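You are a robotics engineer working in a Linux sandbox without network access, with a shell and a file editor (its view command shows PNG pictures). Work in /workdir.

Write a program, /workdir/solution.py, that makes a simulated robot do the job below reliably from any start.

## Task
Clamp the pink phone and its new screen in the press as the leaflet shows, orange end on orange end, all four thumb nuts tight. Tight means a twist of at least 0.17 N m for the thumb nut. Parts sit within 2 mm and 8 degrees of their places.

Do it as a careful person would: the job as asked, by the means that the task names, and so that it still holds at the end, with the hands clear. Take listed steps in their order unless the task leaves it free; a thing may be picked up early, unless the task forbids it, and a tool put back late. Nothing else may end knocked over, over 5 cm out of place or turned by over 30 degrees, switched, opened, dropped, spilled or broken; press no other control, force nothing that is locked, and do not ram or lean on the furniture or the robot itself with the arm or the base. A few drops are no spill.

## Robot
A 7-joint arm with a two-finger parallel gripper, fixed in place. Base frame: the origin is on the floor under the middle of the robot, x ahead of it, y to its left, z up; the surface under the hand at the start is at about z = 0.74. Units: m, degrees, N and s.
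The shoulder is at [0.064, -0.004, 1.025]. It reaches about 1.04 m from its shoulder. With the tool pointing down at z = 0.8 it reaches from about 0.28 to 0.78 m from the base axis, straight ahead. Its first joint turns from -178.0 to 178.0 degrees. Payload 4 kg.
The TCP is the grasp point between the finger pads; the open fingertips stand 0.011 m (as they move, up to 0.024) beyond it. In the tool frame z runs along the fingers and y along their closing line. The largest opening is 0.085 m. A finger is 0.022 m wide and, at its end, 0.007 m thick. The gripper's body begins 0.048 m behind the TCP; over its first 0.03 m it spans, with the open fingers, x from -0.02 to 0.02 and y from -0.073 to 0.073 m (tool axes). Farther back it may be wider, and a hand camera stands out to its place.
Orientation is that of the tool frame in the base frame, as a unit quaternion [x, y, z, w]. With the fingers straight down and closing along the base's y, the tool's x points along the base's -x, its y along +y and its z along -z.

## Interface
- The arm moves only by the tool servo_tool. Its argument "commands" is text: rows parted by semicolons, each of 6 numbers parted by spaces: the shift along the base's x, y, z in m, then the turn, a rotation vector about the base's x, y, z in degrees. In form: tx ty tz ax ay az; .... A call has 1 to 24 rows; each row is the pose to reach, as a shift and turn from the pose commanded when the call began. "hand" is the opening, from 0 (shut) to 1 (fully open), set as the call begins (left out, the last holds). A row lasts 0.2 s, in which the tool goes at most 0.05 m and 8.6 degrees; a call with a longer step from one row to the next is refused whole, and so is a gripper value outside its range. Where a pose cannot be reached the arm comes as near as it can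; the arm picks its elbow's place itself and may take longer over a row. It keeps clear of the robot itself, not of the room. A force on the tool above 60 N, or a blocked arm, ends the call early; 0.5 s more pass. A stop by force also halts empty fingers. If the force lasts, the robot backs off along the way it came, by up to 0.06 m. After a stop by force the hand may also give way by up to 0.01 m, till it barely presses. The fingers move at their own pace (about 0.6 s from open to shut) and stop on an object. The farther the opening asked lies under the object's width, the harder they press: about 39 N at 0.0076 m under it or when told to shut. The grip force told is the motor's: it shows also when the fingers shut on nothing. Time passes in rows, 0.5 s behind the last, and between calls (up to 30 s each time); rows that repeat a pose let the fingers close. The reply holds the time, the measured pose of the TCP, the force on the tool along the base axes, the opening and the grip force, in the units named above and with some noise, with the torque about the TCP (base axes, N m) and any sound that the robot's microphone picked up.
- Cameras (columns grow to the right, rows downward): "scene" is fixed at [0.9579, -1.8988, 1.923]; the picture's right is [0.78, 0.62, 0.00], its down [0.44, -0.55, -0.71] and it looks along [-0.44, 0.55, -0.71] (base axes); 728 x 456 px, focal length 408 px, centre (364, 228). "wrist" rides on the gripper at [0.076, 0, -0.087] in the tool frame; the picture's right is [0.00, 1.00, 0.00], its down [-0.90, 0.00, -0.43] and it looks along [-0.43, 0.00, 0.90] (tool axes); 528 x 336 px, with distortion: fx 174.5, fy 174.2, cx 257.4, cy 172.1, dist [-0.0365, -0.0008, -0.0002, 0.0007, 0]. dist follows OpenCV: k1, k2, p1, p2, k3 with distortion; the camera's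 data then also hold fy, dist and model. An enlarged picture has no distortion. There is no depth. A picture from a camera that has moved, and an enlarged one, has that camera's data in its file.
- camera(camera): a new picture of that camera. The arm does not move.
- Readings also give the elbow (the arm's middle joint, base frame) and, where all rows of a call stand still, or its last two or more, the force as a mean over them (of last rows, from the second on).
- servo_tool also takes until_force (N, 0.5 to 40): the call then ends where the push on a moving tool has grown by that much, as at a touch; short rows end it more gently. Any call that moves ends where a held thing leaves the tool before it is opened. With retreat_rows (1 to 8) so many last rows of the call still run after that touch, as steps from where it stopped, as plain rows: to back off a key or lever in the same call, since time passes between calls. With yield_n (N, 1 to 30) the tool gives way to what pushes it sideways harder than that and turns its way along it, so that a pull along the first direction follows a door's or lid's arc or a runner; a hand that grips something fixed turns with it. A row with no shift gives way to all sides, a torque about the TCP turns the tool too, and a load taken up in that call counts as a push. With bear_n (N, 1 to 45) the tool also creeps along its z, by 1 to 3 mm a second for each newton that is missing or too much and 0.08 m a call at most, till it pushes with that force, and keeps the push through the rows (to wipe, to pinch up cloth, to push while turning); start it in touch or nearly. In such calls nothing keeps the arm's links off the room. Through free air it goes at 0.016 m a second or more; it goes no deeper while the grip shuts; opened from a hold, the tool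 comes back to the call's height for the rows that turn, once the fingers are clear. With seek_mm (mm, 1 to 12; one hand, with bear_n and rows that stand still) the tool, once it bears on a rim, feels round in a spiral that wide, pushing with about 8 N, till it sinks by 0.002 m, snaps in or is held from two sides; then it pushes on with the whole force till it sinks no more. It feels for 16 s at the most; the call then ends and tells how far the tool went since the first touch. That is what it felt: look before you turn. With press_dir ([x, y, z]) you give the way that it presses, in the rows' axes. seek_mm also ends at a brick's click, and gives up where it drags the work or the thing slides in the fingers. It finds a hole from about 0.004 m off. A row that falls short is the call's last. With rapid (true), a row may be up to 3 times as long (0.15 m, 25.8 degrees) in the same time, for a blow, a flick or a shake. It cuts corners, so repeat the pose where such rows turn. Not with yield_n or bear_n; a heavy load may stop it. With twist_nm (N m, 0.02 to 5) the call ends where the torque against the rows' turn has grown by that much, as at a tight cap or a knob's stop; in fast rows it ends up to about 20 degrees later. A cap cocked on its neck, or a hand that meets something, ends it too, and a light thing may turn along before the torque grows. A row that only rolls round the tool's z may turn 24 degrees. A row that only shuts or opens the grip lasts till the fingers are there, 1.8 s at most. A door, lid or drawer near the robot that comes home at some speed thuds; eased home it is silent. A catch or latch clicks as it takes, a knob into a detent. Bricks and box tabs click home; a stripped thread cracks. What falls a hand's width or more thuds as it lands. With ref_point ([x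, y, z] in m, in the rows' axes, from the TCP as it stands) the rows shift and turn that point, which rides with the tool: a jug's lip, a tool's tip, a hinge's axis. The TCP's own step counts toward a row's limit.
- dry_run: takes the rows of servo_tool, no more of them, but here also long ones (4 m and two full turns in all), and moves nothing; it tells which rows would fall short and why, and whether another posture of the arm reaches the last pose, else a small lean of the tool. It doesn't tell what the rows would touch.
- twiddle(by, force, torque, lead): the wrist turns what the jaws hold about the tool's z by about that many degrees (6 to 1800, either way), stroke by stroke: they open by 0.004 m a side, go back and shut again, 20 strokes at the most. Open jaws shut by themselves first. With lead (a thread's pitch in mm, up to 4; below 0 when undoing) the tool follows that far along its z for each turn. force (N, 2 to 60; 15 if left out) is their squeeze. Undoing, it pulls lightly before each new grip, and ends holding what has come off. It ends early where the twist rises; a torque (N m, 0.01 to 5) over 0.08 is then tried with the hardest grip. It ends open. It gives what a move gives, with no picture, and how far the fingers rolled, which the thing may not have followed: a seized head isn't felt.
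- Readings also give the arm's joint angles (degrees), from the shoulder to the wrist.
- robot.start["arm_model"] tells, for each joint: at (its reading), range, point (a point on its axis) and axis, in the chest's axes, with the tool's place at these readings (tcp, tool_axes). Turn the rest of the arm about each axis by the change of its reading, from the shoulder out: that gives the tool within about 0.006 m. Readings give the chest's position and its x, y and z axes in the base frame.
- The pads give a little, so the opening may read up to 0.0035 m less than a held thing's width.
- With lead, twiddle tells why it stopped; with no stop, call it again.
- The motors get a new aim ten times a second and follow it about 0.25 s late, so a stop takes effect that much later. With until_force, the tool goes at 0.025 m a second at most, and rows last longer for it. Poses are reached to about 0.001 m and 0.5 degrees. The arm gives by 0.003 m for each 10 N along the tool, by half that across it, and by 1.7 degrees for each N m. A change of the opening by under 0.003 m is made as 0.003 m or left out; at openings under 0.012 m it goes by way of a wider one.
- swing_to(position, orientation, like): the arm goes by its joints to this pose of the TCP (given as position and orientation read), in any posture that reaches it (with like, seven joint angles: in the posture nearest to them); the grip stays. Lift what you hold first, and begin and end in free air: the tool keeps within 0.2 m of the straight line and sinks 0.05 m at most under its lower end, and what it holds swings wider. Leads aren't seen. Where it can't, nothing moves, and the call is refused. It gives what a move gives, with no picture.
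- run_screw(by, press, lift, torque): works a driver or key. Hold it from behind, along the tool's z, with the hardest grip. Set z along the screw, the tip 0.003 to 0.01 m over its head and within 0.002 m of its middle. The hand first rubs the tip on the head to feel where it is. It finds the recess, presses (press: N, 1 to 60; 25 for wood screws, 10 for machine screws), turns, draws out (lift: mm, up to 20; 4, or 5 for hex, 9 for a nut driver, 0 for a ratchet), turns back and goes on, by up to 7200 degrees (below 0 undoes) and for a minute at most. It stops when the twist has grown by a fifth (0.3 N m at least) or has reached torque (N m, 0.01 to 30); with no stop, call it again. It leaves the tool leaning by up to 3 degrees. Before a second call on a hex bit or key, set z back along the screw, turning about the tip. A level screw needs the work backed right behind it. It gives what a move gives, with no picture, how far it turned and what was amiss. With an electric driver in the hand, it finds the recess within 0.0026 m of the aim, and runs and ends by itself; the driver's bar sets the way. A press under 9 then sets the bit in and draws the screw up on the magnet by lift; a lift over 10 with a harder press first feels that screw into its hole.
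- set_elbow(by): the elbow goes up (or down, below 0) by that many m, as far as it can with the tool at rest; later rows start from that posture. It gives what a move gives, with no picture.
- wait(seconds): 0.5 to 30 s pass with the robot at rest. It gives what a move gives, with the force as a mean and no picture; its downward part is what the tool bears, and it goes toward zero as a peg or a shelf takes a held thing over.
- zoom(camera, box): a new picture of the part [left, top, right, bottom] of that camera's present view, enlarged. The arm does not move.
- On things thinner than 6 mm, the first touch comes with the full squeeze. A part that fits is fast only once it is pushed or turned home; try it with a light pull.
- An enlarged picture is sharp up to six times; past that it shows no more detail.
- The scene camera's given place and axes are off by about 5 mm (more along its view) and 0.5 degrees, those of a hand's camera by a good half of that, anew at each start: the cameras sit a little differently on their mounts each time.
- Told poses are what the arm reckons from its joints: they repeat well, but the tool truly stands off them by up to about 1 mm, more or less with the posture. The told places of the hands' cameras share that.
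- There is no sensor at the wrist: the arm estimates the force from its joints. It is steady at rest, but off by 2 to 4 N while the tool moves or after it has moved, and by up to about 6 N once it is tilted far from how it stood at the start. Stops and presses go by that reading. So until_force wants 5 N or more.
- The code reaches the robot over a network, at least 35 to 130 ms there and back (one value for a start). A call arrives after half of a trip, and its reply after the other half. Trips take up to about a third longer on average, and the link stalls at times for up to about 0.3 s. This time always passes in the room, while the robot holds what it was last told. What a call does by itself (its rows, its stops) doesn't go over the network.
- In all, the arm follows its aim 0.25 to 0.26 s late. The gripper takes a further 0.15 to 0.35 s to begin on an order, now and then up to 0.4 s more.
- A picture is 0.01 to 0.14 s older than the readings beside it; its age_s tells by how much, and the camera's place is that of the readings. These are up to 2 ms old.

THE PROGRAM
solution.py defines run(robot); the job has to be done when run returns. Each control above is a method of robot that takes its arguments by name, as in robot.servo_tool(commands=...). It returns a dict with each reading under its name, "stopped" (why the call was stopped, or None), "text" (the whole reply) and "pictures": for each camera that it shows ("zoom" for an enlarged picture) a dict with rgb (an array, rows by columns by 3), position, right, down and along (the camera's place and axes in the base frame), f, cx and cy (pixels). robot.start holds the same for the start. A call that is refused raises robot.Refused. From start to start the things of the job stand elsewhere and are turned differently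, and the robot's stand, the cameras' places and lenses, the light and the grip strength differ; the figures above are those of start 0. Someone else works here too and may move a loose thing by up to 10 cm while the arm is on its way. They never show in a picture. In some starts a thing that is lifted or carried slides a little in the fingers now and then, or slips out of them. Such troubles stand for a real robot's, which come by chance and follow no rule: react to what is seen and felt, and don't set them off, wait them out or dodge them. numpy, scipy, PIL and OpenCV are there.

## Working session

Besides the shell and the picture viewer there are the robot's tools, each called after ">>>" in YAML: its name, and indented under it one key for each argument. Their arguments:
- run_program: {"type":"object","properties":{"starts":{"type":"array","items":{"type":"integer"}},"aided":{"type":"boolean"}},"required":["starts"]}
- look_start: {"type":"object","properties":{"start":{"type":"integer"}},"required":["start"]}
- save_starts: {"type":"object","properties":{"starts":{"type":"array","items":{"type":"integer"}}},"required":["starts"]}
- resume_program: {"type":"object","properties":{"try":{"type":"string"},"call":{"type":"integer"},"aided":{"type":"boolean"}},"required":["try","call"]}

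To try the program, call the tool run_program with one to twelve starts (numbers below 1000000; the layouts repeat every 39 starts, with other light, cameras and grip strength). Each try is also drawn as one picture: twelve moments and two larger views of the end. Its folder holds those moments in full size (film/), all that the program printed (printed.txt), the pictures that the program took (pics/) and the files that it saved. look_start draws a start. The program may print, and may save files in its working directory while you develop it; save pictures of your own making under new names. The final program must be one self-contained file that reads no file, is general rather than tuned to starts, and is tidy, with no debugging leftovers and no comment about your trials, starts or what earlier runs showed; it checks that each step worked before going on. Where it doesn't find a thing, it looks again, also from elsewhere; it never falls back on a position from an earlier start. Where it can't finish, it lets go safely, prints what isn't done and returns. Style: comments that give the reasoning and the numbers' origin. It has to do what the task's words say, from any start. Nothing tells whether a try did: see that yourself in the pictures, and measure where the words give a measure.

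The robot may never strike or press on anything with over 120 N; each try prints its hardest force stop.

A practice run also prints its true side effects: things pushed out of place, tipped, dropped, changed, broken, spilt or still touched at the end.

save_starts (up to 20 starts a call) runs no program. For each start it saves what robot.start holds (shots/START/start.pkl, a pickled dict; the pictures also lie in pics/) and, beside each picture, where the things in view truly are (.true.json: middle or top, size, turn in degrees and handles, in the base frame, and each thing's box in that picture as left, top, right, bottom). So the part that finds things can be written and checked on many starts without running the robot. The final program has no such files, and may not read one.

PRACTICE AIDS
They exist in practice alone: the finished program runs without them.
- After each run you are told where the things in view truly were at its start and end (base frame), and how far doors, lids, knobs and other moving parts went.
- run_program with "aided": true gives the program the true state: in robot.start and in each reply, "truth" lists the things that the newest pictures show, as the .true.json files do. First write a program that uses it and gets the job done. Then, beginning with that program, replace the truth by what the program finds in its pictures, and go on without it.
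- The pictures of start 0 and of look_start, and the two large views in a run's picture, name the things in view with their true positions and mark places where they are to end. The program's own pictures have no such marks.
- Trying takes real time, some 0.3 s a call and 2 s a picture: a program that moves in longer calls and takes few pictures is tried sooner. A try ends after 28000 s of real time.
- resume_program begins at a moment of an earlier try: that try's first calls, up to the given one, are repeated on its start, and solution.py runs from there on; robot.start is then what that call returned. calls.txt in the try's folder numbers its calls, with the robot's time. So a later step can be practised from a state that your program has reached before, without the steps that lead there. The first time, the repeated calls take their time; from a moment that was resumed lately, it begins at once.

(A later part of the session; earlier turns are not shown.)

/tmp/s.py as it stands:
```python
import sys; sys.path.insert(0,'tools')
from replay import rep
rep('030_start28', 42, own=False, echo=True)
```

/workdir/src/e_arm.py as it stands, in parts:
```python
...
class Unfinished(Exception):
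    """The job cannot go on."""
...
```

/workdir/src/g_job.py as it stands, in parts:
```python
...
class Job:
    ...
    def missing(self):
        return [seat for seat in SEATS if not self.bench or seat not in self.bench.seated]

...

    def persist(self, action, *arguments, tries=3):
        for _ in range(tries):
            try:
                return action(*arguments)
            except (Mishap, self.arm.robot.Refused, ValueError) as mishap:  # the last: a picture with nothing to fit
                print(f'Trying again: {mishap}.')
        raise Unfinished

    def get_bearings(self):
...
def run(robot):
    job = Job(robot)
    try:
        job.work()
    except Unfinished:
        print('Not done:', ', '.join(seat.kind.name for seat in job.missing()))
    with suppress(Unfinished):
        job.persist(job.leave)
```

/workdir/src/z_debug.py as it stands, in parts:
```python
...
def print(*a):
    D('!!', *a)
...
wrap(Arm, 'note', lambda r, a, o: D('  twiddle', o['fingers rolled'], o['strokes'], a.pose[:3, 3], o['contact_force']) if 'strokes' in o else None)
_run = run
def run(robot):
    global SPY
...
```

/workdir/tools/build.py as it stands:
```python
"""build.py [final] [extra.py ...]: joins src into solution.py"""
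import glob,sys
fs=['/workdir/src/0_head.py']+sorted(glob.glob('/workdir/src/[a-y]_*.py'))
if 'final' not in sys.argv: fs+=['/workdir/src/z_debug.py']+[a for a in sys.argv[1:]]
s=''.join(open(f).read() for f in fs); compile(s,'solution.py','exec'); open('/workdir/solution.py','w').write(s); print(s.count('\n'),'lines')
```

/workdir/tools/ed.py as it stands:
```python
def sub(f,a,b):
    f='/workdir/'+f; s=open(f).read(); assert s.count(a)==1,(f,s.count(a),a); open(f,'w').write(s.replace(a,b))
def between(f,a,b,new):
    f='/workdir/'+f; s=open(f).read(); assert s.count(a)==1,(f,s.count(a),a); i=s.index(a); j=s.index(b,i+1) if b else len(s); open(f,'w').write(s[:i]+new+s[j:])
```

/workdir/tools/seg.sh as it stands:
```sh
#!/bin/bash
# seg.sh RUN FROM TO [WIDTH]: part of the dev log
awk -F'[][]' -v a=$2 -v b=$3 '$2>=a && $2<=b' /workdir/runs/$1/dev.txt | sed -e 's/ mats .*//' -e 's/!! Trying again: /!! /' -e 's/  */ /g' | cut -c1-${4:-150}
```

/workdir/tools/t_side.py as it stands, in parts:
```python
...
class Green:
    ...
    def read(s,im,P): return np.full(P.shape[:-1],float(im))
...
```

```bash
cd /workdir && sed -i "s/, 42, own/, 10**9, own/" /tmp/s.py && python3 /tmp/s.py 2>&1 | tail -8 | cut -c1-600; cat src/0_head.py src/b_kit.py
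```

```text
[21] press [471.3  357.42 754.24] -44.73 support 0.74 lens [-0.54 -1.44  5.04] [0.97 1.02 1.01]
[42] stock [(phone,98,-209,-122),(block,92,-72,-137),(block,89,88,-179),(block,86,237,-99),(block,80,312,103),(pbar,98,218,99),(pbar,97,218,43),(bnut,95,299,173),(bnut,95,25,121),(bnut,94,208,-50),(bnut,94,83,-122),(uffer,98,186,-126),(uffer,98,15,-107),(uffer,91,109,16),(uffer,85,336,-148),(creen,97,-201,-27),(plate,98,-191,67)] mats 415 leaf [[-183, 169, 239, 158], [477, 157, 631, 161]]
cpu 13 mishaps 0 []
"""Clamps a phone and its new screen in the screen press, step by step as its leaflet shows.

Every part is found by fitting its shape to the wrist camera's pictures: first in a survey of the
bench, then from close by before the grasp, again in the fingers over its seat and once more when
it has been let go. Lengths are in mm and angles in degrees; poses are 4 x 4 matrices.
"""


# ---------------------------------------------------------------- the kit
# Sizes were measured by fitting these shapes to pictures of the kit from many sides.
# A part's origin is its middle. The press's is the middle of its base's top face, with x
# along it to the robot's right and y away from the robot.

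CORNERS = ((1, 1), (-1, 1), (-1, -1), (1, -1))
BASE_HEIGHT, PAD_HEIGHT, STUD_TIP = 14., 5., 49.4
STUDS = [np.multiply(corner, (36., 47.)) for corner in CORNERS]
PEGS = [np.multiply(corner, (69.4, 36.4)) for corner in CORNERS]
BOARD_HEIGHT, RISER_HEIGHT = 5., 12.  # green boards, and the strips on them that hold up the long parts


def press_shape():
    boxes = [(0, 0, -7, 86, 62, 7, 6.7), (0, 0, 2.5, 51, 25, 2.5, 4.5)]
    base, pad = outline(86, 62, 6.7), outline(51, 25, 4.5)
    edges = [loft(4, (base, -BASE_HEIGHT), (base, 0)), loft(4, (pad, 0), (pad, PAD_HEIGHT))]
    edges[0] = edges[0][edges[0][:, 2] == 0]  # the foot is lost in the base's own shadow
    for stud, peg in zip(STUDS, PEGS):
        boxes += [(*stud, 12.35, 6, 6, 12.35, 6), (*stud, 24.5, 3, 3, 24.5, 3), (*peg, 4.2, 3.4, 3.4, 4.2, 0)]
        edges += [loft(4, (circle(6, stud), 0), (circle(6, stud), 24.7)),
                  loft(4, (circle(3, stud), 24.7), (circle(3, stud), 48.4), (circle(2, stud), STUD_TIP)),
                  loft(3, (outline(3.4, 3.4, at=peg), 0), (outline(3.4, 3.4, at=peg), 8.6),
                       (outline(2.4, 2.4, at=peg), 9.6))]
    return Shape(boxes, edges)


def block_shape():
    def ell(notch):
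        return np.array([(11.5, 11.5), (-11.5, 11.5), (-11.5, notch), (notch, notch), (notch, -11.5), (11.5, -11.5)])

    hole = outline(3.7, 3.7, at=(4.5, 4.5))
    return Shape([(5.5, 0, 0, 6, 11.5, 9.5, 0), (0, 5.5, 0, 11.5, 6, 9.5, 0)],
                 [loft(2, (ell(-2.5), -9.5), (ell(-2.5), 7.5), (ell(-.5), 9.5)), mark(hole, 9.5), mark(hole, -9.5)])


def nut_shape():
    """A wheel 24 x 10 mm on a collar 15 x 4 mm."""
    wheel, collar, hole = circle(12), circle(7.5), circle(3.2)
    return Shape([(0, 0, 2, 12, 12, 5, 12), (0, 0, -5, 7.5, 7.5, 2, 7.5)],
                 [loft(2, (wheel, -3), (wheel, 7)), loft(2, (collar, -7), (collar, -3)), mark(hole, 7, 2), mark(hole, -7, 2)])


PRESS = press_shape()
LEAFLET_DEPTH, LEAFLET_HEIGHT = 193., 265.  # a leaflet is the sloping face of a wedge


class Kind:
    """One sort of part.

    paint: (colour, points) pairs by which it is told from other things.
    bite: how far above its underside the fingertips should end.
    spin: the turn about its z after which it counts as the same (0: any).
    """

    def __init__(self, name, shape, size, paint, bite, spin):
        self.name, self.shape, self.paint, self.bite, self.spin = name, shape, paint, bite, spin
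        self.size = np.array(size, float)
        self.long = size[0] > 50
        self.skin = shape.skin(6)


def on_circle(radius, z):
    return np.c_[circle(radius), np.full(32, z)]


def slab(height, *patches):
    return prism(62, 29, 7, height, patches=patches, step=4)


BLOCK = Kind('corner block', block_shape(), (23, 23, 19),
             [('white', np.vstack([grid((-9, -6, -3), (2, 6, 9.5), [9.5]), grid((2, 6, 9.5), (-9, -6, -3), [9.5])]))],
             bite=4, spin=360)
PHONE = Kind('phone', slab(7, outline(58.3, 25.3, 3.5)), (124, 58, 7),
             [('pink', grid(span(50, 10), (-27.2, 27.2), [3.5])), ('orange', grid((47, 53), span(9, 3), [3.5]))],
             bite=-1, spin=360)
SCREEN = Kind('screen', slab(2.6), (124, 58, 2.6),
              [('black', grid(np.arange(-56, 44, 8), span(24, 8), [1.3])),
               ('orange', grid((51.5, 57.5), span(9, 3), [1.3]))],
              bite=-3, spin=360)
PLATE = Kind('pressure plate', slab(10), (124, 58, 10),
             [('bare', grid(span(54, 6), span(22, 5.5), [5])), ('bare', grid((-53, -50, 50, 53), span(9, 3), [5]))],
             bite=1, spin=180)
BAR = Kind('clamp bar', prism(58, 9, 2, 8, [circle(3.4, (x, 0)) for x in (-47, 47)], step=3), (116, 18, 8),
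           [('red', grid(span(40, 5), (-5, 0, 5), [4]))], bite=1.5, spin=180)
BUFFER = Kind('buffer', prism(8, 8, 8, 10, [circle(3.3)]), (16, 16, 10), [('yellow', on_circle(5.7, 5))], bite=2, spin=0)
NUT = Kind('thumb nut', nut_shape(), (24, 24, 14), [('black', on_circle(7.5, 7))], bite=2.5, spin=0)


# ---------------------------------------------------------------- the hand

def fingertip(opening):
    """How far the tips stand beyond the TCP: 11 mm when open, 24 mm shut, on links 57.5 mm long."""
    return np.sqrt(57.5 ** 2 - (opening / 2 - 5.5) ** 2) - 33


def finger_shape(opening):
    """Pads (22 mm wide, 7 mm thick), the thicker links behind them and the knuckles."""
    tip, gap = fingertip(opening), opening / 2
    return Shape([box for side in (1, -1) for box in (
        (0, side * (gap + 3.75), tip - 19, 11, 3.75, 19, 0),
        (0, side * (gap + 10), tip - 28, 8, 4, 19, 0),
        (0, side * (gap + 15), tip - 47, 14, 12, 13, 0),
        (0, side * (gap + 16), (tip - 128) / 2, 20, 15, (tip + 28) / 2, 0))])


# The gripper's body, the wrist behind it and the camera on its bracket, taken generously.
HAND_BODY = Shape([(0, 0, -63, 20, 40, 15, 0), (0, 0, -200, 48, 48, 122, 48), (70, 0, -105, 28, 35, 24, 0)]).skin(20)
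```

```bash
cd /workdir && python3 - <<'E'
exec(open('tools/ed.py').read())
sub('src/g_job.py', '''    def persist(self, action, *arguments, tries=3):
        for _ in range(tries):
            try:
                return action(*arguments)
            except (Mishap, self.arm.robot.Refused, ValueError) as mishap:  # the last: a picture with nothing to fit
                print(f'Trying again: {mishap}.')
        raise Unfinished
''', '''    def persist(self, action, *arguments, tries=3):
        for _ in range(tries):
            try:
                return action(*arguments)
            except (Mishap, self.arm.robot.Refused, ValueError) as mishap:  # the last: a picture with nothing to fit
                print(f'A step has failed: {mishap}.')
        raise Unfinished(f'a step has failed {tries} times')
''')
sub('src/g_job.py', '''    except Unfinished:
        print('Not done:', ', '.join(seat.kind.name for seat in job.missing()))
''', '''    except Exception as trouble:  # whatever it is, the hand still has to let go and leave
        print(f'Not done, as {trouble}:', ', '.join(seat.kind.name for seat in job.missing()))
''')
sub('src/z_debug.py', '''_run = run
''', '''_work = Job.work
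def work(j):
    try: _work(j)
    except Unfinished: raise
    except Exception: print(traceback.format_exc()[-900:]); raise
Job.work = work
_run = run
''')
E
cat tools/mis.sh; python3 tools/build.py; python3 /tmp/s.py 2>&1 | tail -1 | cut -c1-200
```

```text
#!/bin/bash
# one line per start: the mishaps of run $1
for d in runs/$1_start*; do echo "== ${d#*start}: $(grep -E '!!|SOUND' $d/dev.txt | grep -v 'has slipped' | sed -e 's/!! Trying again: //' -e 's/stopped in row [0-9]*: //' -e 's/; the commanded.*//' -e 's/the //g' -e 's/ is not where it was/ gone/' -e 's/corner //;s/thumb //;s/pressure //;s/clamp //' -e 's/ could not be gripped.*/ dragged/' -e 's/ has to be taken anew/ restaged/' -e 's/CHAOS drop/DROP/' -e 's/fingers missed/missed/' -e 's/\.$//' | cut -c1-${2:-44} | tr '\n' ' ')"; done
1820 lines
cpu 16 mishaps 0 []
```

>>> run_program:
  starts: [28]
  aided: true

```text
start 28: the program ran to its end; ended at 1207 s after 350 calls; force stops 0; side effects: none; picture: runs/031_start28/film.png
truly, at the start (base frame, m): corner block middle [0.406, 0.17, 0.749], turned 30.0 degrees; corner block middle [0.322, 0.311, 0.749], turned 63.0 degrees; corner block middle [0.57, 0.12, 0.754], turned 168.0 degrees; corner block middle [0.763, 0.211, 0.754], turned -119.0 degrees; open pink phone middle [0.236, 0.419, 0.755], turned -50.0 degrees; new glass screen middle [0.309, 0.479, 0.753], turned -50.0 degrees; pressure plate middle [0.382, 0.54, 0.757], turned -50.0 degrees; clamp bar middle [0.656, 0.235, 0.756], turned -45.0 degrees; clamp bar middle [0.695, 0.274, 0.756], turned -45.0 degrees; spring buffer middle [0.516, 0.137, 0.75], turned 168.0 degrees; spring buffer middle [0.406, 0.271, 0.745], turned -10.0 degrees; spring buffer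 middle [0.56, 0.292, 0.748], turned 28.0 degrees; spring buffer middle [0.605, 0.015, 0.745], turned -48.0 degrees; thumb nut middle [0.443, 0.213, 0.747], turned 53.0 degrees; thumb nut middle [0.806, 0.269, 0.747], turned -169.0 degrees; thumb nut middle [0.573, 0.424, 0.747], turned -100.0 degrees
truly, at the end (base frame, m): corner block middle [0.447, 0.426, 0.764], turned 47.0 degrees; corner block middle [0.494, 0.289, 0.764], turned -134.0 degrees; corner block middle [0.539, 0.334, 0.764], turned -46.0 degrees; open pink phone middle [0.471, 0.358, 0.762], turned -45.0 degrees; new glass screen middle [0.47, 0.357, 0.767], turned -45.0 degrees; pressure plate middle [0.471, 0.357, 0.774], turned -45.0 degrees; clamp bar middle [0.446, 0.383, 0.783], turned -135.0 degrees; clamp bar middle [0.496, 0.332, 0.783], turned 45.0 degrees; spring buffer middle [0.463, 0.298, 0.792], turned 13.0 degrees; thumb nut middle [0.412, 0.349, 0.804], turned 163.0 degrees; thumb nut middle [0.478, 0.416, 0.804], turned -68.0 degrees; thumb nut middle [0.529, 0.365, 0.804], turned 6.0 degrees; thumb nut middle [0.463, 0.298, 0.804], turned -122.0 degrees; screen press base middle [0.47, 0.357, 0.772], turned -45.0 degrees; clamp parts board middle [0.61, 0.189, 0.746], turned -45.0 degrees; screen parts board middle [0.309, 0.479, 0.746], turned -50.0 degrees
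cpu 45 mishaps 1 []
```

>>> run_program:
  starts: [29,30,31,32,34,35,36,37,38]
  aided: true

```text
start 29: the program ran to its end; ended at 1169 s after 334 calls; force stops 0; side effects: none; picture: runs/032_start29/film.png
truly, at the start (base frame, m): corner block middle [0.344, 0.213, 0.749], turned 50.0 degrees; corner block middle [0.771, 0.231, 0.754], turned 146.0 degrees; corner block middle [0.591, 0.035, 0.754], turned 21.0 degrees; corner block middle [0.506, 0.069, 0.752], turned -118.0 degrees; open pink phone middle [0.218, 0.419, 0.755], turned -49.0 degrees; new glass screen middle [0.289, 0.482, 0.753], turned -49.0 degrees; pressure plate middle [0.361, 0.544, 0.757], turned -49.0 degrees; clamp bar middle [0.656, 0.241, 0.756], turned -46.0 degrees; clamp bar middle [0.695, 0.279, 0.756], turned -46.0 degrees; spring buffer middle [0.591, 0.381, 0.745], turned 1.0 degrees; spring buffer middle [0.527, 0.218, 0.75], turned -68.0 degrees; spring buffer middle [0.741, 0.202, 0.75], turned -53.0 degrees; spring buffer middle [0.545, -0.007, 0.745], turned 85.0 degrees; thumb nut middle [0.328, 0.262, 0.747], turned -89.0 degrees; thumb nut middle [0.492, 0.116, 0.752], turned 144.0 degrees; thumb nut middle [0.538, 0.443, 0.747], turned -96.0 degrees
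truly, at the end (base frame, m): corner block middle [0.447, 0.426, 0.764], turned 46.0 degrees; corner block middle [0.539, 0.334, 0.764], turned -46.0 degrees; corner block middle [0.494, 0.289, 0.764], turned -134.0 degrees; open pink phone middle [0.471, 0.358, 0.762], turned -45.0 degrees; new glass screen middle [0.47, 0.357, 0.767], turned -45.0 degrees; pressure plate middle [0.47, 0.357, 0.774], turned -45.0 degrees; clamp bar middle [0.445, 0.383, 0.783], turned 45.0 degrees; clamp bar middle [0.496, 0.332, 0.783], turned 45.0 degrees; spring buffer middle [0.463, 0.299, 0.792], turned 76.0 degrees; thumb nut middle [0.462, 0.299, 0.804], turned 24.0 degrees; thumb nut middle [0.478, 0.416, 0.804], turned -102.0 degrees; thumb nut middle [0.412, 0.35, 0.804], turned 11.0 degrees; thumb nut middle [0.529, 0.365, 0.804], turned -95.0 degrees; screen press base middle [0.47, 0.357, 0.772], turned -45.0 degrees; clamp parts board middle [0.609, 0.196, 0.746], turned -46.0 degrees; press leaflet middle [0.649, 0.537, 0.873], turned -45.0 degrees
cpu 38 mishaps 0 []

start 30: the program ran to its end; ended at 1192 s after 339 calls; force stops 0; side effects: none; picture: runs/032_start30/film.png
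truly, at the start (base frame, m): corner block middle [0.415, 0.129, 0.749], turned 17.0 degrees; corner block middle [0.719, 0.311, 0.753], turned 52.0 degrees; corner block middle [0.524, 0.279, 0.754], turned 115.0 degrees; corner block middle [0.523, 0.057, 0.752], turned -23.0 degrees; open pink phone middle [0.212, 0.455, 0.755], turned -45.0 degrees; new glass screen middle [0.28, 0.522, 0.753], turned -45.0 degrees; pressure plate middle [0.347, 0.589, 0.757], turned -45.0 degrees; clamp bar middle [0.634, 0.263, 0.756], turned -44.0 degrees; clamp bar middle [0.672, 0.302, 0.756], turned -44.0 degrees; spring buffer middle [0.323, 0.258, 0.745], turned 111.0 degrees; spring buffer middle [0.676, 0.185, 0.75], turned 39.0 degrees; spring buffer middle [0.329, 0.326, 0.745], turned -161.0 degrees; spring buffer middle [0.288, 0.341, 0.745], turned -147.0 degrees; thumb nut middle [0.486, 0.493, 0.747], turned -112.0 degrees; thumb nut middle [0.578, 0.352, 0.752], turned -122.0 degrees; thumb nut middle [0.579, 0.075, 0.752], turned -167.0 degrees
truly, at the end (base frame, m): corner block middle [0.504, 0.369, 0.764], turned -47.0 degrees; corner block middle [0.367, 0.416, 0.764], turned 136.0 degrees; corner block middle [0.458, 0.324, 0.764], turned -134.0 degrees; corner block middle [0.412, 0.461, 0.764], turned 46.0 degrees; pressure plate middle [0.435, 0.392, 0.774], turned -45.0 degrees; clamp bar middle [0.41, 0.418, 0.783], turned 45.0 degrees; clamp bar middle [0.461, 0.368, 0.783], turned -135.0 degrees; spring buffer middle [0.427, 0.334, 0.792], turned 41.0 degrees; thumb nut middle [0.494, 0.4, 0.804], turned 2.0 degrees; thumb nut middle [0.427, 0.334, 0.804], turned -5.0 degrees; thumb nut middle [0.443, 0.451, 0.804], turned -61.0 degrees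; thumb nut middle [0.376, 0.385, 0.804], turned 58.0 degrees; screen press base middle [0.435, 0.392, 0.772], turned -45.0 degrees; clamp parts board middle [0.589, 0.216, 0.746], turned -44.0 degrees; screen parts board middle [0.279, 0.522, 0.746], turned -45.0 degrees; press leaflet middle [0.615, 0.586, 0.873], turned -45.0 degrees
cpu 37 mishaps 0 []

start 31: the program ran to its end; ended at 1207 s after 349 calls; force stops 0; side effects: none; picture: runs/032_start31/film.png
truly, at the start (base frame, m): corner block middle [0.734, 0.321, 0.754], turned -164.0 degrees; corner block middle [0.604, 0.209, 0.754], turned 13.0 degrees; open pink phone middle [0.213, 0.52, 0.755], turned -44.0 degrees; new glass screen middle [0.279, 0.589, 0.753], turned -44.0 degrees; pressure plate middle [0.344, 0.658, 0.757], turned -44.0 degrees; clamp bar middle [0.621, 0.341, 0.756], turned -45.0 degrees; clamp bar middle [0.66, 0.38, 0.756], turned -45.0 degrees; spring buffer middle [0.359, 0.396, 0.745], turned 15.0 degrees; spring buffer middle [0.467, 0.249, 0.75], turned -141.0 degrees; thumb nut middle [0.506, 0.553, 0.747], turned -6.0 degrees; thumb nut middle [0.481, 0.325, 0.752], turned 71.0 degrees; thumb nut middle [0.309, 0.33, 0.747], turned 46.0 degrees; screen parts board middle [0.279, 0.589, 0.746], turned -44.0 degrees; screen press base middle [0.435, 0.463, 0.772], turned -45.0 degrees; board cleaner bottle middle [-0.186, 0.54, 1.034], turned 45.0 degrees
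truly, at the end (base frame, m): corner block middle [0.411, 0.532, 0.764], turned 44.0 degrees; corner block middle [0.504, 0.44, 0.764], turned -45.0 degrees; corner block middle [0.458, 0.394, 0.764], turned -135.0 degrees; open pink phone middle [0.435, 0.463, 0.762], turned -45.0 degrees; new glass screen middle [0.434, 0.463, 0.767], turned -45.0 degrees; pressure plate middle [0.435, 0.463, 0.774], turned -45.0 degrees; clamp bar middle [0.461, 0.437, 0.783], turned 45.0 degrees; clamp bar middle [0.41, 0.489, 0.783], turned 45.0 degrees; spring buffer middle [0.428, 0.405, 0.792], turned -121.0 degrees; spring buffer middle [0.376, 0.455, 0.792], turned 35.0 degrees; thumb nut middle [0.376, 0.455, 0.804], turned 103.0 degrees; thumb nut middle [0.443, 0.522, 0.804], turned 176.0 degrees; thumb nut middle [0.427, 0.404, 0.804], turned -43.0 degrees; thumb nut middle [0.494, 0.471, 0.804], turned 163.0 degrees; screen press base middle [0.435, 0.463, 0.772], turned -45.0 degrees; clamp parts board middle [0.575, 0.295, 0.746], turned -45.0 degrees
cpu 38 mishaps 0 []

start 32: the program ran to its end; ended at 1194 s after 352 calls; force stops 0; side effects: none; picture: runs/032_start32/film.png
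truly, at the start (base frame, m): corner block middle [0.332, 0.141, 0.749], turned 91.0 degrees; corner block middle [0.234, 0.355, 0.749], turned 62.0 degrees; corner block middle [0.445, 0.266, 0.754], turned 71.0 degrees; corner block middle [0.719, 0.338, 0.749], turned 180.0 degrees; open pink phone middle [0.145, 0.464, 0.755], turned -44.0 degrees; new glass screen middle [0.212, 0.531, 0.753], turned -44.0 degrees; pressure plate middle [0.278, 0.599, 0.757], turned -44.0 degrees; clamp bar middle [0.55, 0.27, 0.756], turned -45.0 degrees; clamp bar middle [0.589, 0.309, 0.756], turned -45.0 degrees; spring buffer middle [0.411, 0.173, 0.75], turned 105.0 degrees; spring buffer middle [0.249, 0.291, 0.745], turned 94.0 degrees; spring buffer middle [0.452, 0.142, 0.75], turned 89.0 degrees; spring buffer middle [0.362, 0.268, 0.745], turned -79.0 degrees; thumb nut middle [0.49, 0.127, 0.752], turned -139.0 degrees; thumb nut middle [0.291, 0.246, 0.747], turned 139.0 degrees; thumb nut middle [0.607, 0.162, 0.747], turned 26.0 degrees
truly, at the end (base frame, m): corner block middle [0.341, 0.461, 0.764], turned 46.0 degrees; corner block middle [0.387, 0.324, 0.764], turned -135.0 degrees; corner block middle [0.433, 0.369, 0.764], turned -46.0 degrees; open pink phone middle [0.364, 0.393, 0.762], turned -45.0 degrees; new glass screen middle [0.365, 0.393, 0.767], turned -45.0 degrees; pressure plate middle [0.364, 0.393, 0.774], turned -45.0 degrees; clamp bar middle [0.39, 0.368, 0.783], turned -135.0 degrees; clamp bar middle [0.339, 0.419, 0.783], turned 45.0 degrees; spring buffer middle [0.357, 0.333, 0.792], turned 90.0 degrees; thumb nut middle [0.306, 0.385, 0.804], turned -21.0 degrees; thumb nut middle [0.423, 0.4, 0.804], turned -107.0 degrees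; thumb nut middle [0.356, 0.334, 0.804], turned -57.0 degrees; screen press base middle [0.364, 0.393, 0.772], turned -45.0 degrees; clamp parts board middle [0.504, 0.224, 0.746], turned -45.0 degrees; screen parts board middle [0.212, 0.531, 0.746], turned -44.0 degrees; press leaflet middle [0.543, 0.572, 0.873], turned -45.0 degrees
cpu 38 mishaps 1 []

start 34: the program ran to its end; ended at 1161 s after 339 calls; force stops 0; side effects: none; picture: runs/032_start34/film.png
truly, at the start (base frame, m): corner block middle [0.402, 0.191, 0.749], turned -93.0 degrees; corner block middle [0.287, 0.206, 0.749], turned -29.0 degrees; corner block middle [0.371, 0.238, 0.749], turned -152.0 degrees; corner block middle [0.566, -0.01, 0.753], turned 65.0 degrees; open pink phone middle [0.208, 0.371, 0.755], turned -46.0 degrees; new glass screen middle [0.277, 0.437, 0.753], turned -46.0 degrees; pressure plate middle [0.345, 0.502, 0.757], turned -46.0 degrees; clamp bar middle [0.623, 0.2, 0.756], turned -46.0 degrees; clamp bar middle [0.662, 0.239, 0.756], turned -46.0 degrees; spring buffer middle [0.385, 0.106, 0.745], turned 80.0 degrees; spring buffer middle [0.335, 0.183, 0.745], turned -37.0 degrees; thumb nut middle [0.348, 0.279, 0.747], turned -130.0 degrees; thumb nut middle [0.291, 0.27, 0.747], turned -22.0 degrees; thumb nut middle [0.448, 0.017, 0.747], turned -143.0 degrees; thumb nut middle [0.479, 0.105, 0.752], turned -145.0 degrees; screen parts board middle [0.277, 0.437, 0.746], turned -46.0 degrees
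truly, at the end (base frame, m): corner block middle [0.503, 0.299, 0.764], turned -46.0 degrees; corner block middle [0.366, 0.345, 0.764], turned 135.0 degrees; corner block middle [0.458, 0.253, 0.764], turned -134.0 degrees; corner block middle [0.411, 0.391, 0.764], turned 45.0 degrees; pressure plate middle [0.435, 0.322, 0.774], turned -45.0 degrees; clamp bar middle [0.461, 0.297, 0.783], turned 45.0 degrees; clamp bar middle [0.41, 0.347, 0.783], turned 45.0 degrees; spring buffer middle [0.376, 0.313, 0.792], turned -158.0 degrees; spring buffer middle [0.427, 0.264, 0.792], turned -40.0 degrees; thumb nut middle [0.442, 0.38, 0.804], turned -19.0 degrees; thumb nut middle [0.427, 0.263, 0.804], turned 82.0 degrees; thumb nut middle [0.493, 0.33, 0.804], turned -23.0 degrees; thumb nut middle [0.376, 0.314, 0.804], turned -32.0 degrees; screen press base middle [0.435, 0.322, 0.772], turned -45.0 degrees; clamp parts board middle [0.576, 0.155, 0.746], turned -46.0 degrees; screen parts board middle [0.277, 0.437, 0.746], turned -46.0 degrees
cpu 36 mishaps 0 []

start 35: the program ran to its end; ended at 1315 s after 359 calls; force stops 0; side effects: none; picture: runs/032_start35/film.png
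truly, at the start (base frame, m): corner block middle [0.441, 0.116, 0.749], turned 134.0 degrees; corner block middle [0.622, 0.163, 0.754], turned 4.0 degrees; corner block middle [0.357, 0.235, 0.749], turned -55.0 degrees; open pink phone middle [0.235, 0.429, 0.755], turned -47.0 degrees; new glass screen middle [0.304, 0.495, 0.753], turned -47.0 degrees; pressure plate middle [0.373, 0.56, 0.757], turned -47.0 degrees; clamp bar middle [0.656, 0.235, 0.756], turned -45.0 degrees; clamp bar middle [0.695, 0.274, 0.756], turned -45.0 degrees; spring buffer middle [0.331, 0.27, 0.745], turned -159.0 degrees; thumb nut middle [0.764, 0.208, 0.752], turned -130.0 degrees; thumb nut middle [0.567, -0.004, 0.747], turned 53.0 degrees; screen parts board middle [0.304, 0.495, 0.746], turned -47.0 degrees; board cleaner bottle middle [-0.151, 0.433, 1.034], turned 45.0 degrees; screen press base middle [0.47, 0.357, 0.772], turned -45.0 degrees
truly, at the end (base frame, m): corner block middle [0.494, 0.289, 0.764], turned -135.0 degrees; corner block middle [0.447, 0.426, 0.764], turned 44.0 degrees; corner block middle [0.539, 0.334, 0.764], turned -44.0 degrees; corner block middle [0.402, 0.38, 0.764], turned 131.0 degrees; pressure plate middle [0.47, 0.356, 0.774], turned -44.0 degrees; clamp bar middle [0.496, 0.333, 0.783], turned 45.0 degrees; clamp bar middle [0.446, 0.383, 0.783], turned -135.0 degrees; spring buffer middle [0.463, 0.298, 0.792], turned -141.0 degrees; thumb nut middle [0.463, 0.299, 0.804], turned -47.0 degrees; thumb nut middle [0.529, 0.365, 0.804], turned 169.0 degrees; thumb nut middle [0.412, 0.349, 0.804], turned 136.0 degrees; thumb nut middle [0.478, 0.416, 0.804], turned 67.0 degrees; screen press base middle [0.47, 0.357, 0.772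], turned -45.0 degrees; clamp parts board middle [0.61, 0.189, 0.746], turned -45.0 degrees; screen parts board middle [0.304, 0.495, 0.746], turned -47.0 degrees; press leaflet middle [0.621, 0.561, 0.873], turned -43.0 degrees
cpu 39 mishaps 1 []

start 36: the program ran to its end; ended at 1370 s after 442 calls; force stops 0; side effects: none; picture: runs/032_start36/film.png
truly, at the start (base frame, m): corner block middle [0.78, 0.3, 0.749], turned 172.0 degrees; corner block middle [0.6, 0.299, 0.754], turned -151.0 degrees; corner block middle [0.736, 0.216, 0.752], turned 141.0 degrees; corner block middle [0.505, -0.005, 0.752], turned -163.0 degrees; open pink phone middle [0.208, 0.389, 0.755], turned -45.0 degrees; new glass screen middle [0.275, 0.456, 0.753], turned -45.0 degrees; pressure plate middle [0.342, 0.524, 0.757], turned -45.0 degrees; clamp bar middle [0.621, 0.2, 0.756], turned -45.0 degrees; clamp bar middle [0.66, 0.239, 0.756], turned -45.0 degrees; spring buffer middle [0.275, 0.267, 0.745], turned -64.0 degrees; spring buffer middle [0.485, 0.416, 0.745], turned 108.0 degrees; spring buffer middle [0.571, -0.014, 0.745], turned 78.0 degrees; thumb nut middle [0.449, 0.022, 0.747], turned -24.0 degrees; thumb nut middle [0.523, -0.053, 0.747], turned 25.0 degrees; thumb nut middle [0.541, 0.202, 0.752], turned 170.0 degrees; thumb nut middle [0.563, 0.108, 0.752], turned -137.0 degrees
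truly, at the end (base frame, m): corner block middle [0.503, 0.299, 0.764], turned -46.0 degrees; corner block middle [0.412, 0.391, 0.764], turned 47.0 degrees; corner block middle [0.458, 0.253, 0.764], turned -134.0 degrees; open pink phone middle [0.435, 0.323, 0.762], turned -45.0 degrees; new glass screen middle [0.435, 0.322, 0.767], turned -45.0 degrees; pressure plate middle [0.435, 0.322, 0.774], turned -45.0 degrees; clamp bar middle [0.41, 0.348, 0.783], turned 45.0 degrees; clamp bar middle [0.459, 0.297, 0.783], turned 45.0 degrees; spring buffer middle [0.376, 0.315, 0.792], turned -62.0 degrees; spring buffer middle [0.427, 0.264, 0.792], turned 100.0 degrees; thumb nut middle [0.493, 0.33, 0.804], turned 87.0 degrees; thumb nut middle [0.376, 0.314, 0.804], turned -106.0 degrees; thumb nut middle [0.427, 0.263, 0.804], turned -77.0 degrees; thumb nut middle [0.442, 0.381, 0.804], turned -32.0 degrees; screen press base middle [0.435, 0.322, 0.772], turned -45.0 degrees; clamp parts board middle [0.575, 0.154, 0.746], turned -45.0 degrees
cpu 70 mishaps 8 []

start 37: the program ran to its end; ended at 1181 s after 341 calls; force stops 0; side effects: none; picture: runs/032_start37/film.png
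truly, at the start (base frame, m): corner block middle [0.327, 0.317, 0.749], turned -145.0 degrees; corner block middle [0.519, 0.515, 0.749], turned 153.0 degrees; corner block middle [0.412, 0.282, 0.749], turned 168.0 degrees; corner block middle [0.52, 0.292, 0.754], turned 98.0 degrees; open pink phone middle [0.242, 0.499, 0.755], turned -51.0 degrees; new glass screen middle [0.315, 0.559, 0.753], turned -51.0 degrees; pressure plate middle [0.389, 0.619, 0.757], turned -51.0 degrees; clamp bar middle [0.656, 0.306, 0.756], turned -45.0 degrees; clamp bar middle [0.695, 0.345, 0.756], turned -45.0 degrees; thumb nut middle [0.541, 0.23, 0.752], turned 171.0 degrees; thumb nut middle [0.619, 0.248, 0.752], turned -41.0 degrees; thumb nut middle [0.606, 0.447, 0.747], turned 35.0 degrees; board cleaner bottle middle [-0.151, 0.504, 1.034], turned 45.0 degrees; screen parts board middle [0.315, 0.559, 0.746], turned -51.0 degrees; screen press base middle [0.47, 0.428, 0.772], turned -45.0 degrees
truly, at the end (base frame, m): corner block middle [0.539, 0.405, 0.764], turned -47.0 degrees; corner block middle [0.493, 0.36, 0.764], turned -136.0 degrees; corner block middle [0.402, 0.452, 0.764], turned 136.0 degrees; open pink phone middle [0.471, 0.429, 0.762], turned -45.0 degrees; new glass screen middle [0.47, 0.429, 0.767], turned -45.0 degrees; pressure plate middle [0.47, 0.429, 0.774], turned -45.0 degrees; clamp bar middle [0.445, 0.453, 0.783], turned 44.0 degrees; clamp bar middle [0.496, 0.403, 0.783], turned -135.0 degrees; spring buffer middle [0.411, 0.42, 0.792], turned -68.0 degrees; spring buffer middle [0.462, 0.369, 0.792], turned -148.0 degrees; thumb nut middle [0.412, 0.42, 0.804], turned -72.0 degrees; thumb nut middle [0.478, 0.487,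 0.804], turned 65.0 degrees; thumb nut middle [0.462, 0.369, 0.804], turned 149.0 degrees; screen press base middle [0.47, 0.428, 0.772], turned -45.0 degrees; clamp parts board middle [0.61, 0.26, 0.746], turned -45.0 degrees; screen parts board middle [0.316, 0.559, 0.746], turned -51.0 degrees
cpu 38 mishaps 0 []

start 38: the program ran to its end; ended at 1160 s after 339 calls; force stops 0; side effects: none; picture: runs/032_start38/film.png
truly, at the start (base frame, m): corner block middle [0.497, 0.477, 0.749], turned 165.0 degrees; corner block middle [0.56, 0.268, 0.754], turned -92.0 degrees; corner block middle [0.36, 0.275, 0.749], turned 171.0 degrees; corner block middle [0.431, 0.116, 0.749], turned -136.0 degrees; open pink phone middle [0.181, 0.451, 0.755], turned -41.0 degrees; new glass screen middle [0.243, 0.522, 0.753], turned -41.0 degrees; pressure plate middle [0.306, 0.594, 0.757], turned -41.0 degrees; clamp bar middle [0.629, 0.266, 0.756], turned -44.0 degrees; clamp bar middle [0.667, 0.305, 0.756], turned -44.0 degrees; spring buffer middle [0.289, 0.299, 0.745], turned -93.0 degrees; thumb nut middle [0.65, 0.161, 0.752], turned -5.0 degrees; thumb nut middle [0.319, 0.374, 0.747], turned -117.0 degrees; thumb nut middle [0.577, 0.359, 0.752], turned 52.0 degrees; screen parts board middle [0.243, 0.522, 0.746], turned -41.0 degrees; board cleaner bottle middle [-0.186, 0.469, 1.034], turned 45.0 degrees; screen press base middle [0.435, 0.393, 0.772], turned -45.0 degrees
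truly, at the end (base frame, m): corner block middle [0.458, 0.324, 0.764], turned -135.0 degrees; corner block middle [0.504, 0.369, 0.764], turned -46.0 degrees; corner block middle [0.367, 0.416, 0.764], turned 135.0 degrees; corner block middle [0.412, 0.461, 0.764], turned 47.0 degrees; open pink phone middle [0.435, 0.393, 0.762], turned -45.0 degrees; new glass screen middle [0.435, 0.393, 0.767], turned -45.0 degrees; pressure plate middle [0.435, 0.393, 0.774], turned -45.0 degrees; clamp bar middle [0.46, 0.368, 0.783], turned 45.0 degrees; clamp bar middle [0.41, 0.419, 0.783], turned 45.0 degrees; spring buffer middle [0.428, 0.334, 0.792], turned -91.0 degrees; thumb nut middle [0.427, 0.334, 0.804], turned 102.0 degrees; thumb nut middle [0.376, 0.385, 0.804], turned -105.0 degrees; thumb nut middle [0.494, 0.4, 0.804], turned -7.0 degrees; screen press base middle [0.435, 0.393, 0.772], turned -45.0 degrees; clamp parts board middle [0.584, 0.219, 0.746], turned -44.0 degrees; press leaflet middle [0.597, 0.593, 0.873], turned -45.0 degrees
cpu 36 mishaps 0 []
```

```bash
cd /workdir; sed -i "s/!! Trying again: /!! A step has failed: /" tools/mis.sh; tools/mis.sh 031; tools/mis.sh 032 60; ls runs/032_start36; cat runs/032_start36/printed.txt | head
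```

```text
== 28: [309] nut restaged 
== 29: 
== 30: 
== 31: 
== 32: [311] nut restaged 
== 34: 
== 35: [338] nut restaged 
== 36: [72] block restaged [162] phone is not on its seat [172] held thing left tool [185] held thing left tool [372] press was not where it had been [379] nut restaged 
== 37: 
== 38: 
calls.txt
dev.txt
film
film.png
log.pkl
pics
printed.txt
solution.py
cpu 70 mishaps 8 []
```

View /workdir/runs/032_start36/film.png

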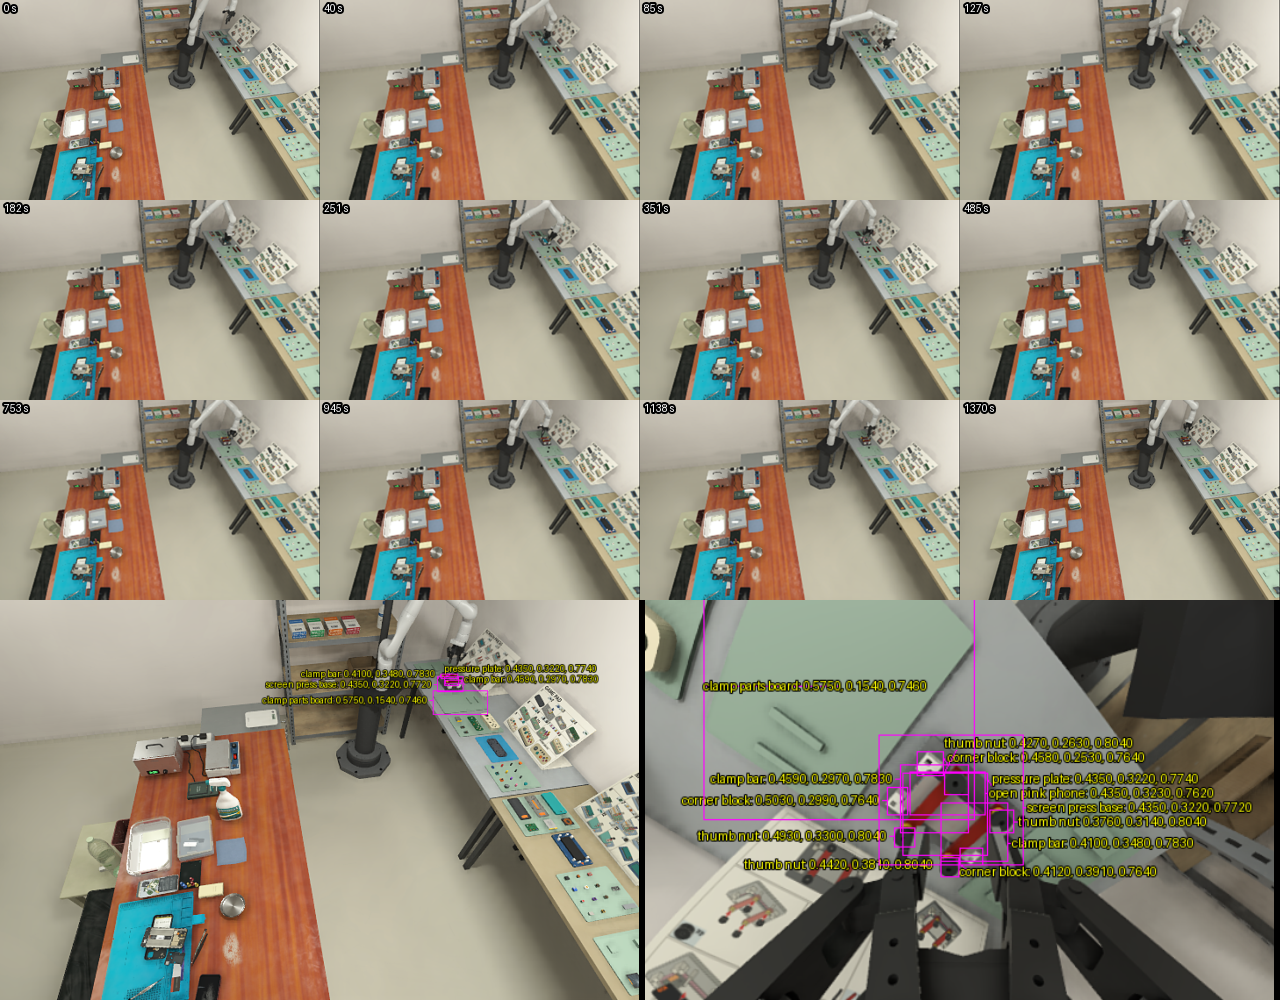

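```bash
cd /workdir && tools/seg.sh 032_start36 145 215 190; echo ...; tools/seg.sh 032_start36 362 385 190
```

```text
[145] locate phone 1 0.98 raw z 0.67 tilt 0.04 err [-0. -0.1 0.9] tilt 0/0
[147] locate phone 2 0.83 raw z 0.27 tilt 0.55 err [-0.3 -0.3 0.9] tilt 0/0
[150] took phone lean 0 pitch 0 [ 0.01 0. 15.29] 58.00 17.90 [ 68 38 -2 112 3 29 63]
[152] hand kept [ 0.4 -0.76 0.72] [-0. -1.5 -0.4] 0.59 77 | slid [-0.79 0.21 6.39] [ 0.7 -3.4 1. ] 0.69 158 err [-1.6 1. 3.2] tilt 4/0
[153] press [-0.16 -0.18 0.04] -0.08 0.69
[156] set_in True [-0.14 -0.49 3.07] [ 0.07 0.11 -0.05] F [-1.2, -1.9, 8.1]
[162] SITS phone False 0.57 [-0.61 -0.49 0.68] err [ 2.1 0.2 -6.1] tilt 0/7
[162] !! A step has failed: the phone is not on its seat.
[165] locate phone 1 0.95 raw z 0.00 tilt 7.12 err [ 0.2 -0.6 1.6] tilt 7/7
[168] locate phone 2 0.89 raw z 0.00 tilt 6.27 err [ 0. -0.5 1.2] tilt 6/7
[171] took phone lean 6 pitch 0 [ 0.25 0. 15.46] 58.70 17.10 [ 48 45 18 93 -24 49 -62]
[172] stopped servo_tool stopped in row 4: the held thing left the tool; the commanded pose is now the measured one
[172] !! A step has failed: stopped in row 4: the held thing left the tool; the commanded pose is now the measured one.
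[172] !! The phone has slipped out.
[176] stock [(phone,95,-1,2)]
[179] locate phone 1 0.94 raw z 0.00 tilt 9.51 err [-0. -0.5 1.5] tilt 10/11
[181] locate phone 2 0.92 raw z 0.00 tilt 9.82 err [-0.1 -0.5 1.3] tilt 10/11
[184] took phone lean 10 pitch 0 [-0.49 0. 14.3 ] 58.00 17.50 [ 50 40 17 107 -31 28 -59]
[185] stopped servo_tool stopped in row 4: the held thing left the tool; the commanded pose is now the measured one
[185] !! A step has failed: stopped in row 4: the held thing left the tool; the commanded pose is now the measured one.
[185] !! The phone has slipped out.
[189] stock [(phone,93,-1,4)]
[192] locate phone 1 0.96 raw z 0.00 tilt 6.76 err [ 0.6 -1.1 1.6] tilt 7/7
[194] locate phone 2 0.88 raw z 0.00 tilt 6.48 err [ 0.6 -1. 1.3] tilt 6/7
[197] took phone lean 3 pitch 5 [-8.35 0. 14.95] 58.00 17.90 [ 54 43 23 100 -27 39 -65]
[199] hand kept [ 0.23 1.32 -0.23] [-0.2 -0.9 -0.1] 0.91 270 | slid [ 0.25 1.31 -0.27] [-0.5 -0.9 -0.1] 0.91 274 err [ 0.3 0.3 -0.8] tilt 1/1
[200] press [-0.28 -0.18 -0. ] -0.00 0.53
[202] set_in True [0.64 0.5 0.52] [-0.03 -0.07 -0.06] F [-0.8, -2.2, 4.8]
[205] SITS phone True 0.91 [0.9 0.48 0.61] err [ 0.1 -1.8 0.9] tilt 0/0
[208] locate screen 1 0.99 raw z -0.20 tilt 0.15 err [-0.1 -0. 0.7] tilt 0/0
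[210] locate screen 2 0.93 raw z -0.05 tilt 0.34 err [-0. 0.1 0.7] tilt 0/0
[213] took screen lean 0 pitch 0 [-0.65 0. 14.79] 58.00 17.50 [ 80 48 26 94 -27 44 -87]
[215] hand kept [0.02 1.37 0.08] [-0.2 -0.3 0. ] 0.85 112 | slid [0.01 1.33 0.15] [-0.6 -0.3 0. ] 0.85 112 err [ 0.6 0.8 -0. ] tilt 0/0
...
[362] locate thumb nut 2 0.82 raw z 0.24 tilt 1.47 err [ 0.2 -1.4 0.4] tilt 0/0
[365] took thumb nut lean 0 pitch 0 [-0.53 0. 19.19] 23.20 17.60 [ 6 44 19 102 -22 37 -54]
[367] hand kept [ 0.09 0.89 -0.11] [-0. -0.4 0. ] 0.86 37 | slid [ 0.16 0.89 -0.2 ] [-0.1 -0.3 0. ] 0.86 37 err [ 0.5 -0.4 -0.6] tilt 0/0
[372] press [0.14 0.26 0.05] -0.03 0.38
[372] !! A step has failed: the press was not where it had been.
[374] hand kept [-0.94 0.36 -0.03] [ 0. -0. 0.1] 0.12 -40 | slid [-1.65 -1.64 -3.16] [-0.1 0. 0. ] 0.91 25 err [-0.3 0.3 -0.6] tilt 0/0
[375] press [ 0.16 -0.23 0.05] -0.09 0.70
[379] !! A step has failed: the thumb nut has to be taken anew.
[382] locate thumb nut 1 0.78 raw z 1.77 tilt 3.92 err [ 0.7 -0.9 0.4] tilt 0/0
[384] locate thumb nut 2 0.77 raw z 0.22 tilt 1.43 err [ 0.7 -1.1 0.4] tilt 0/0
```

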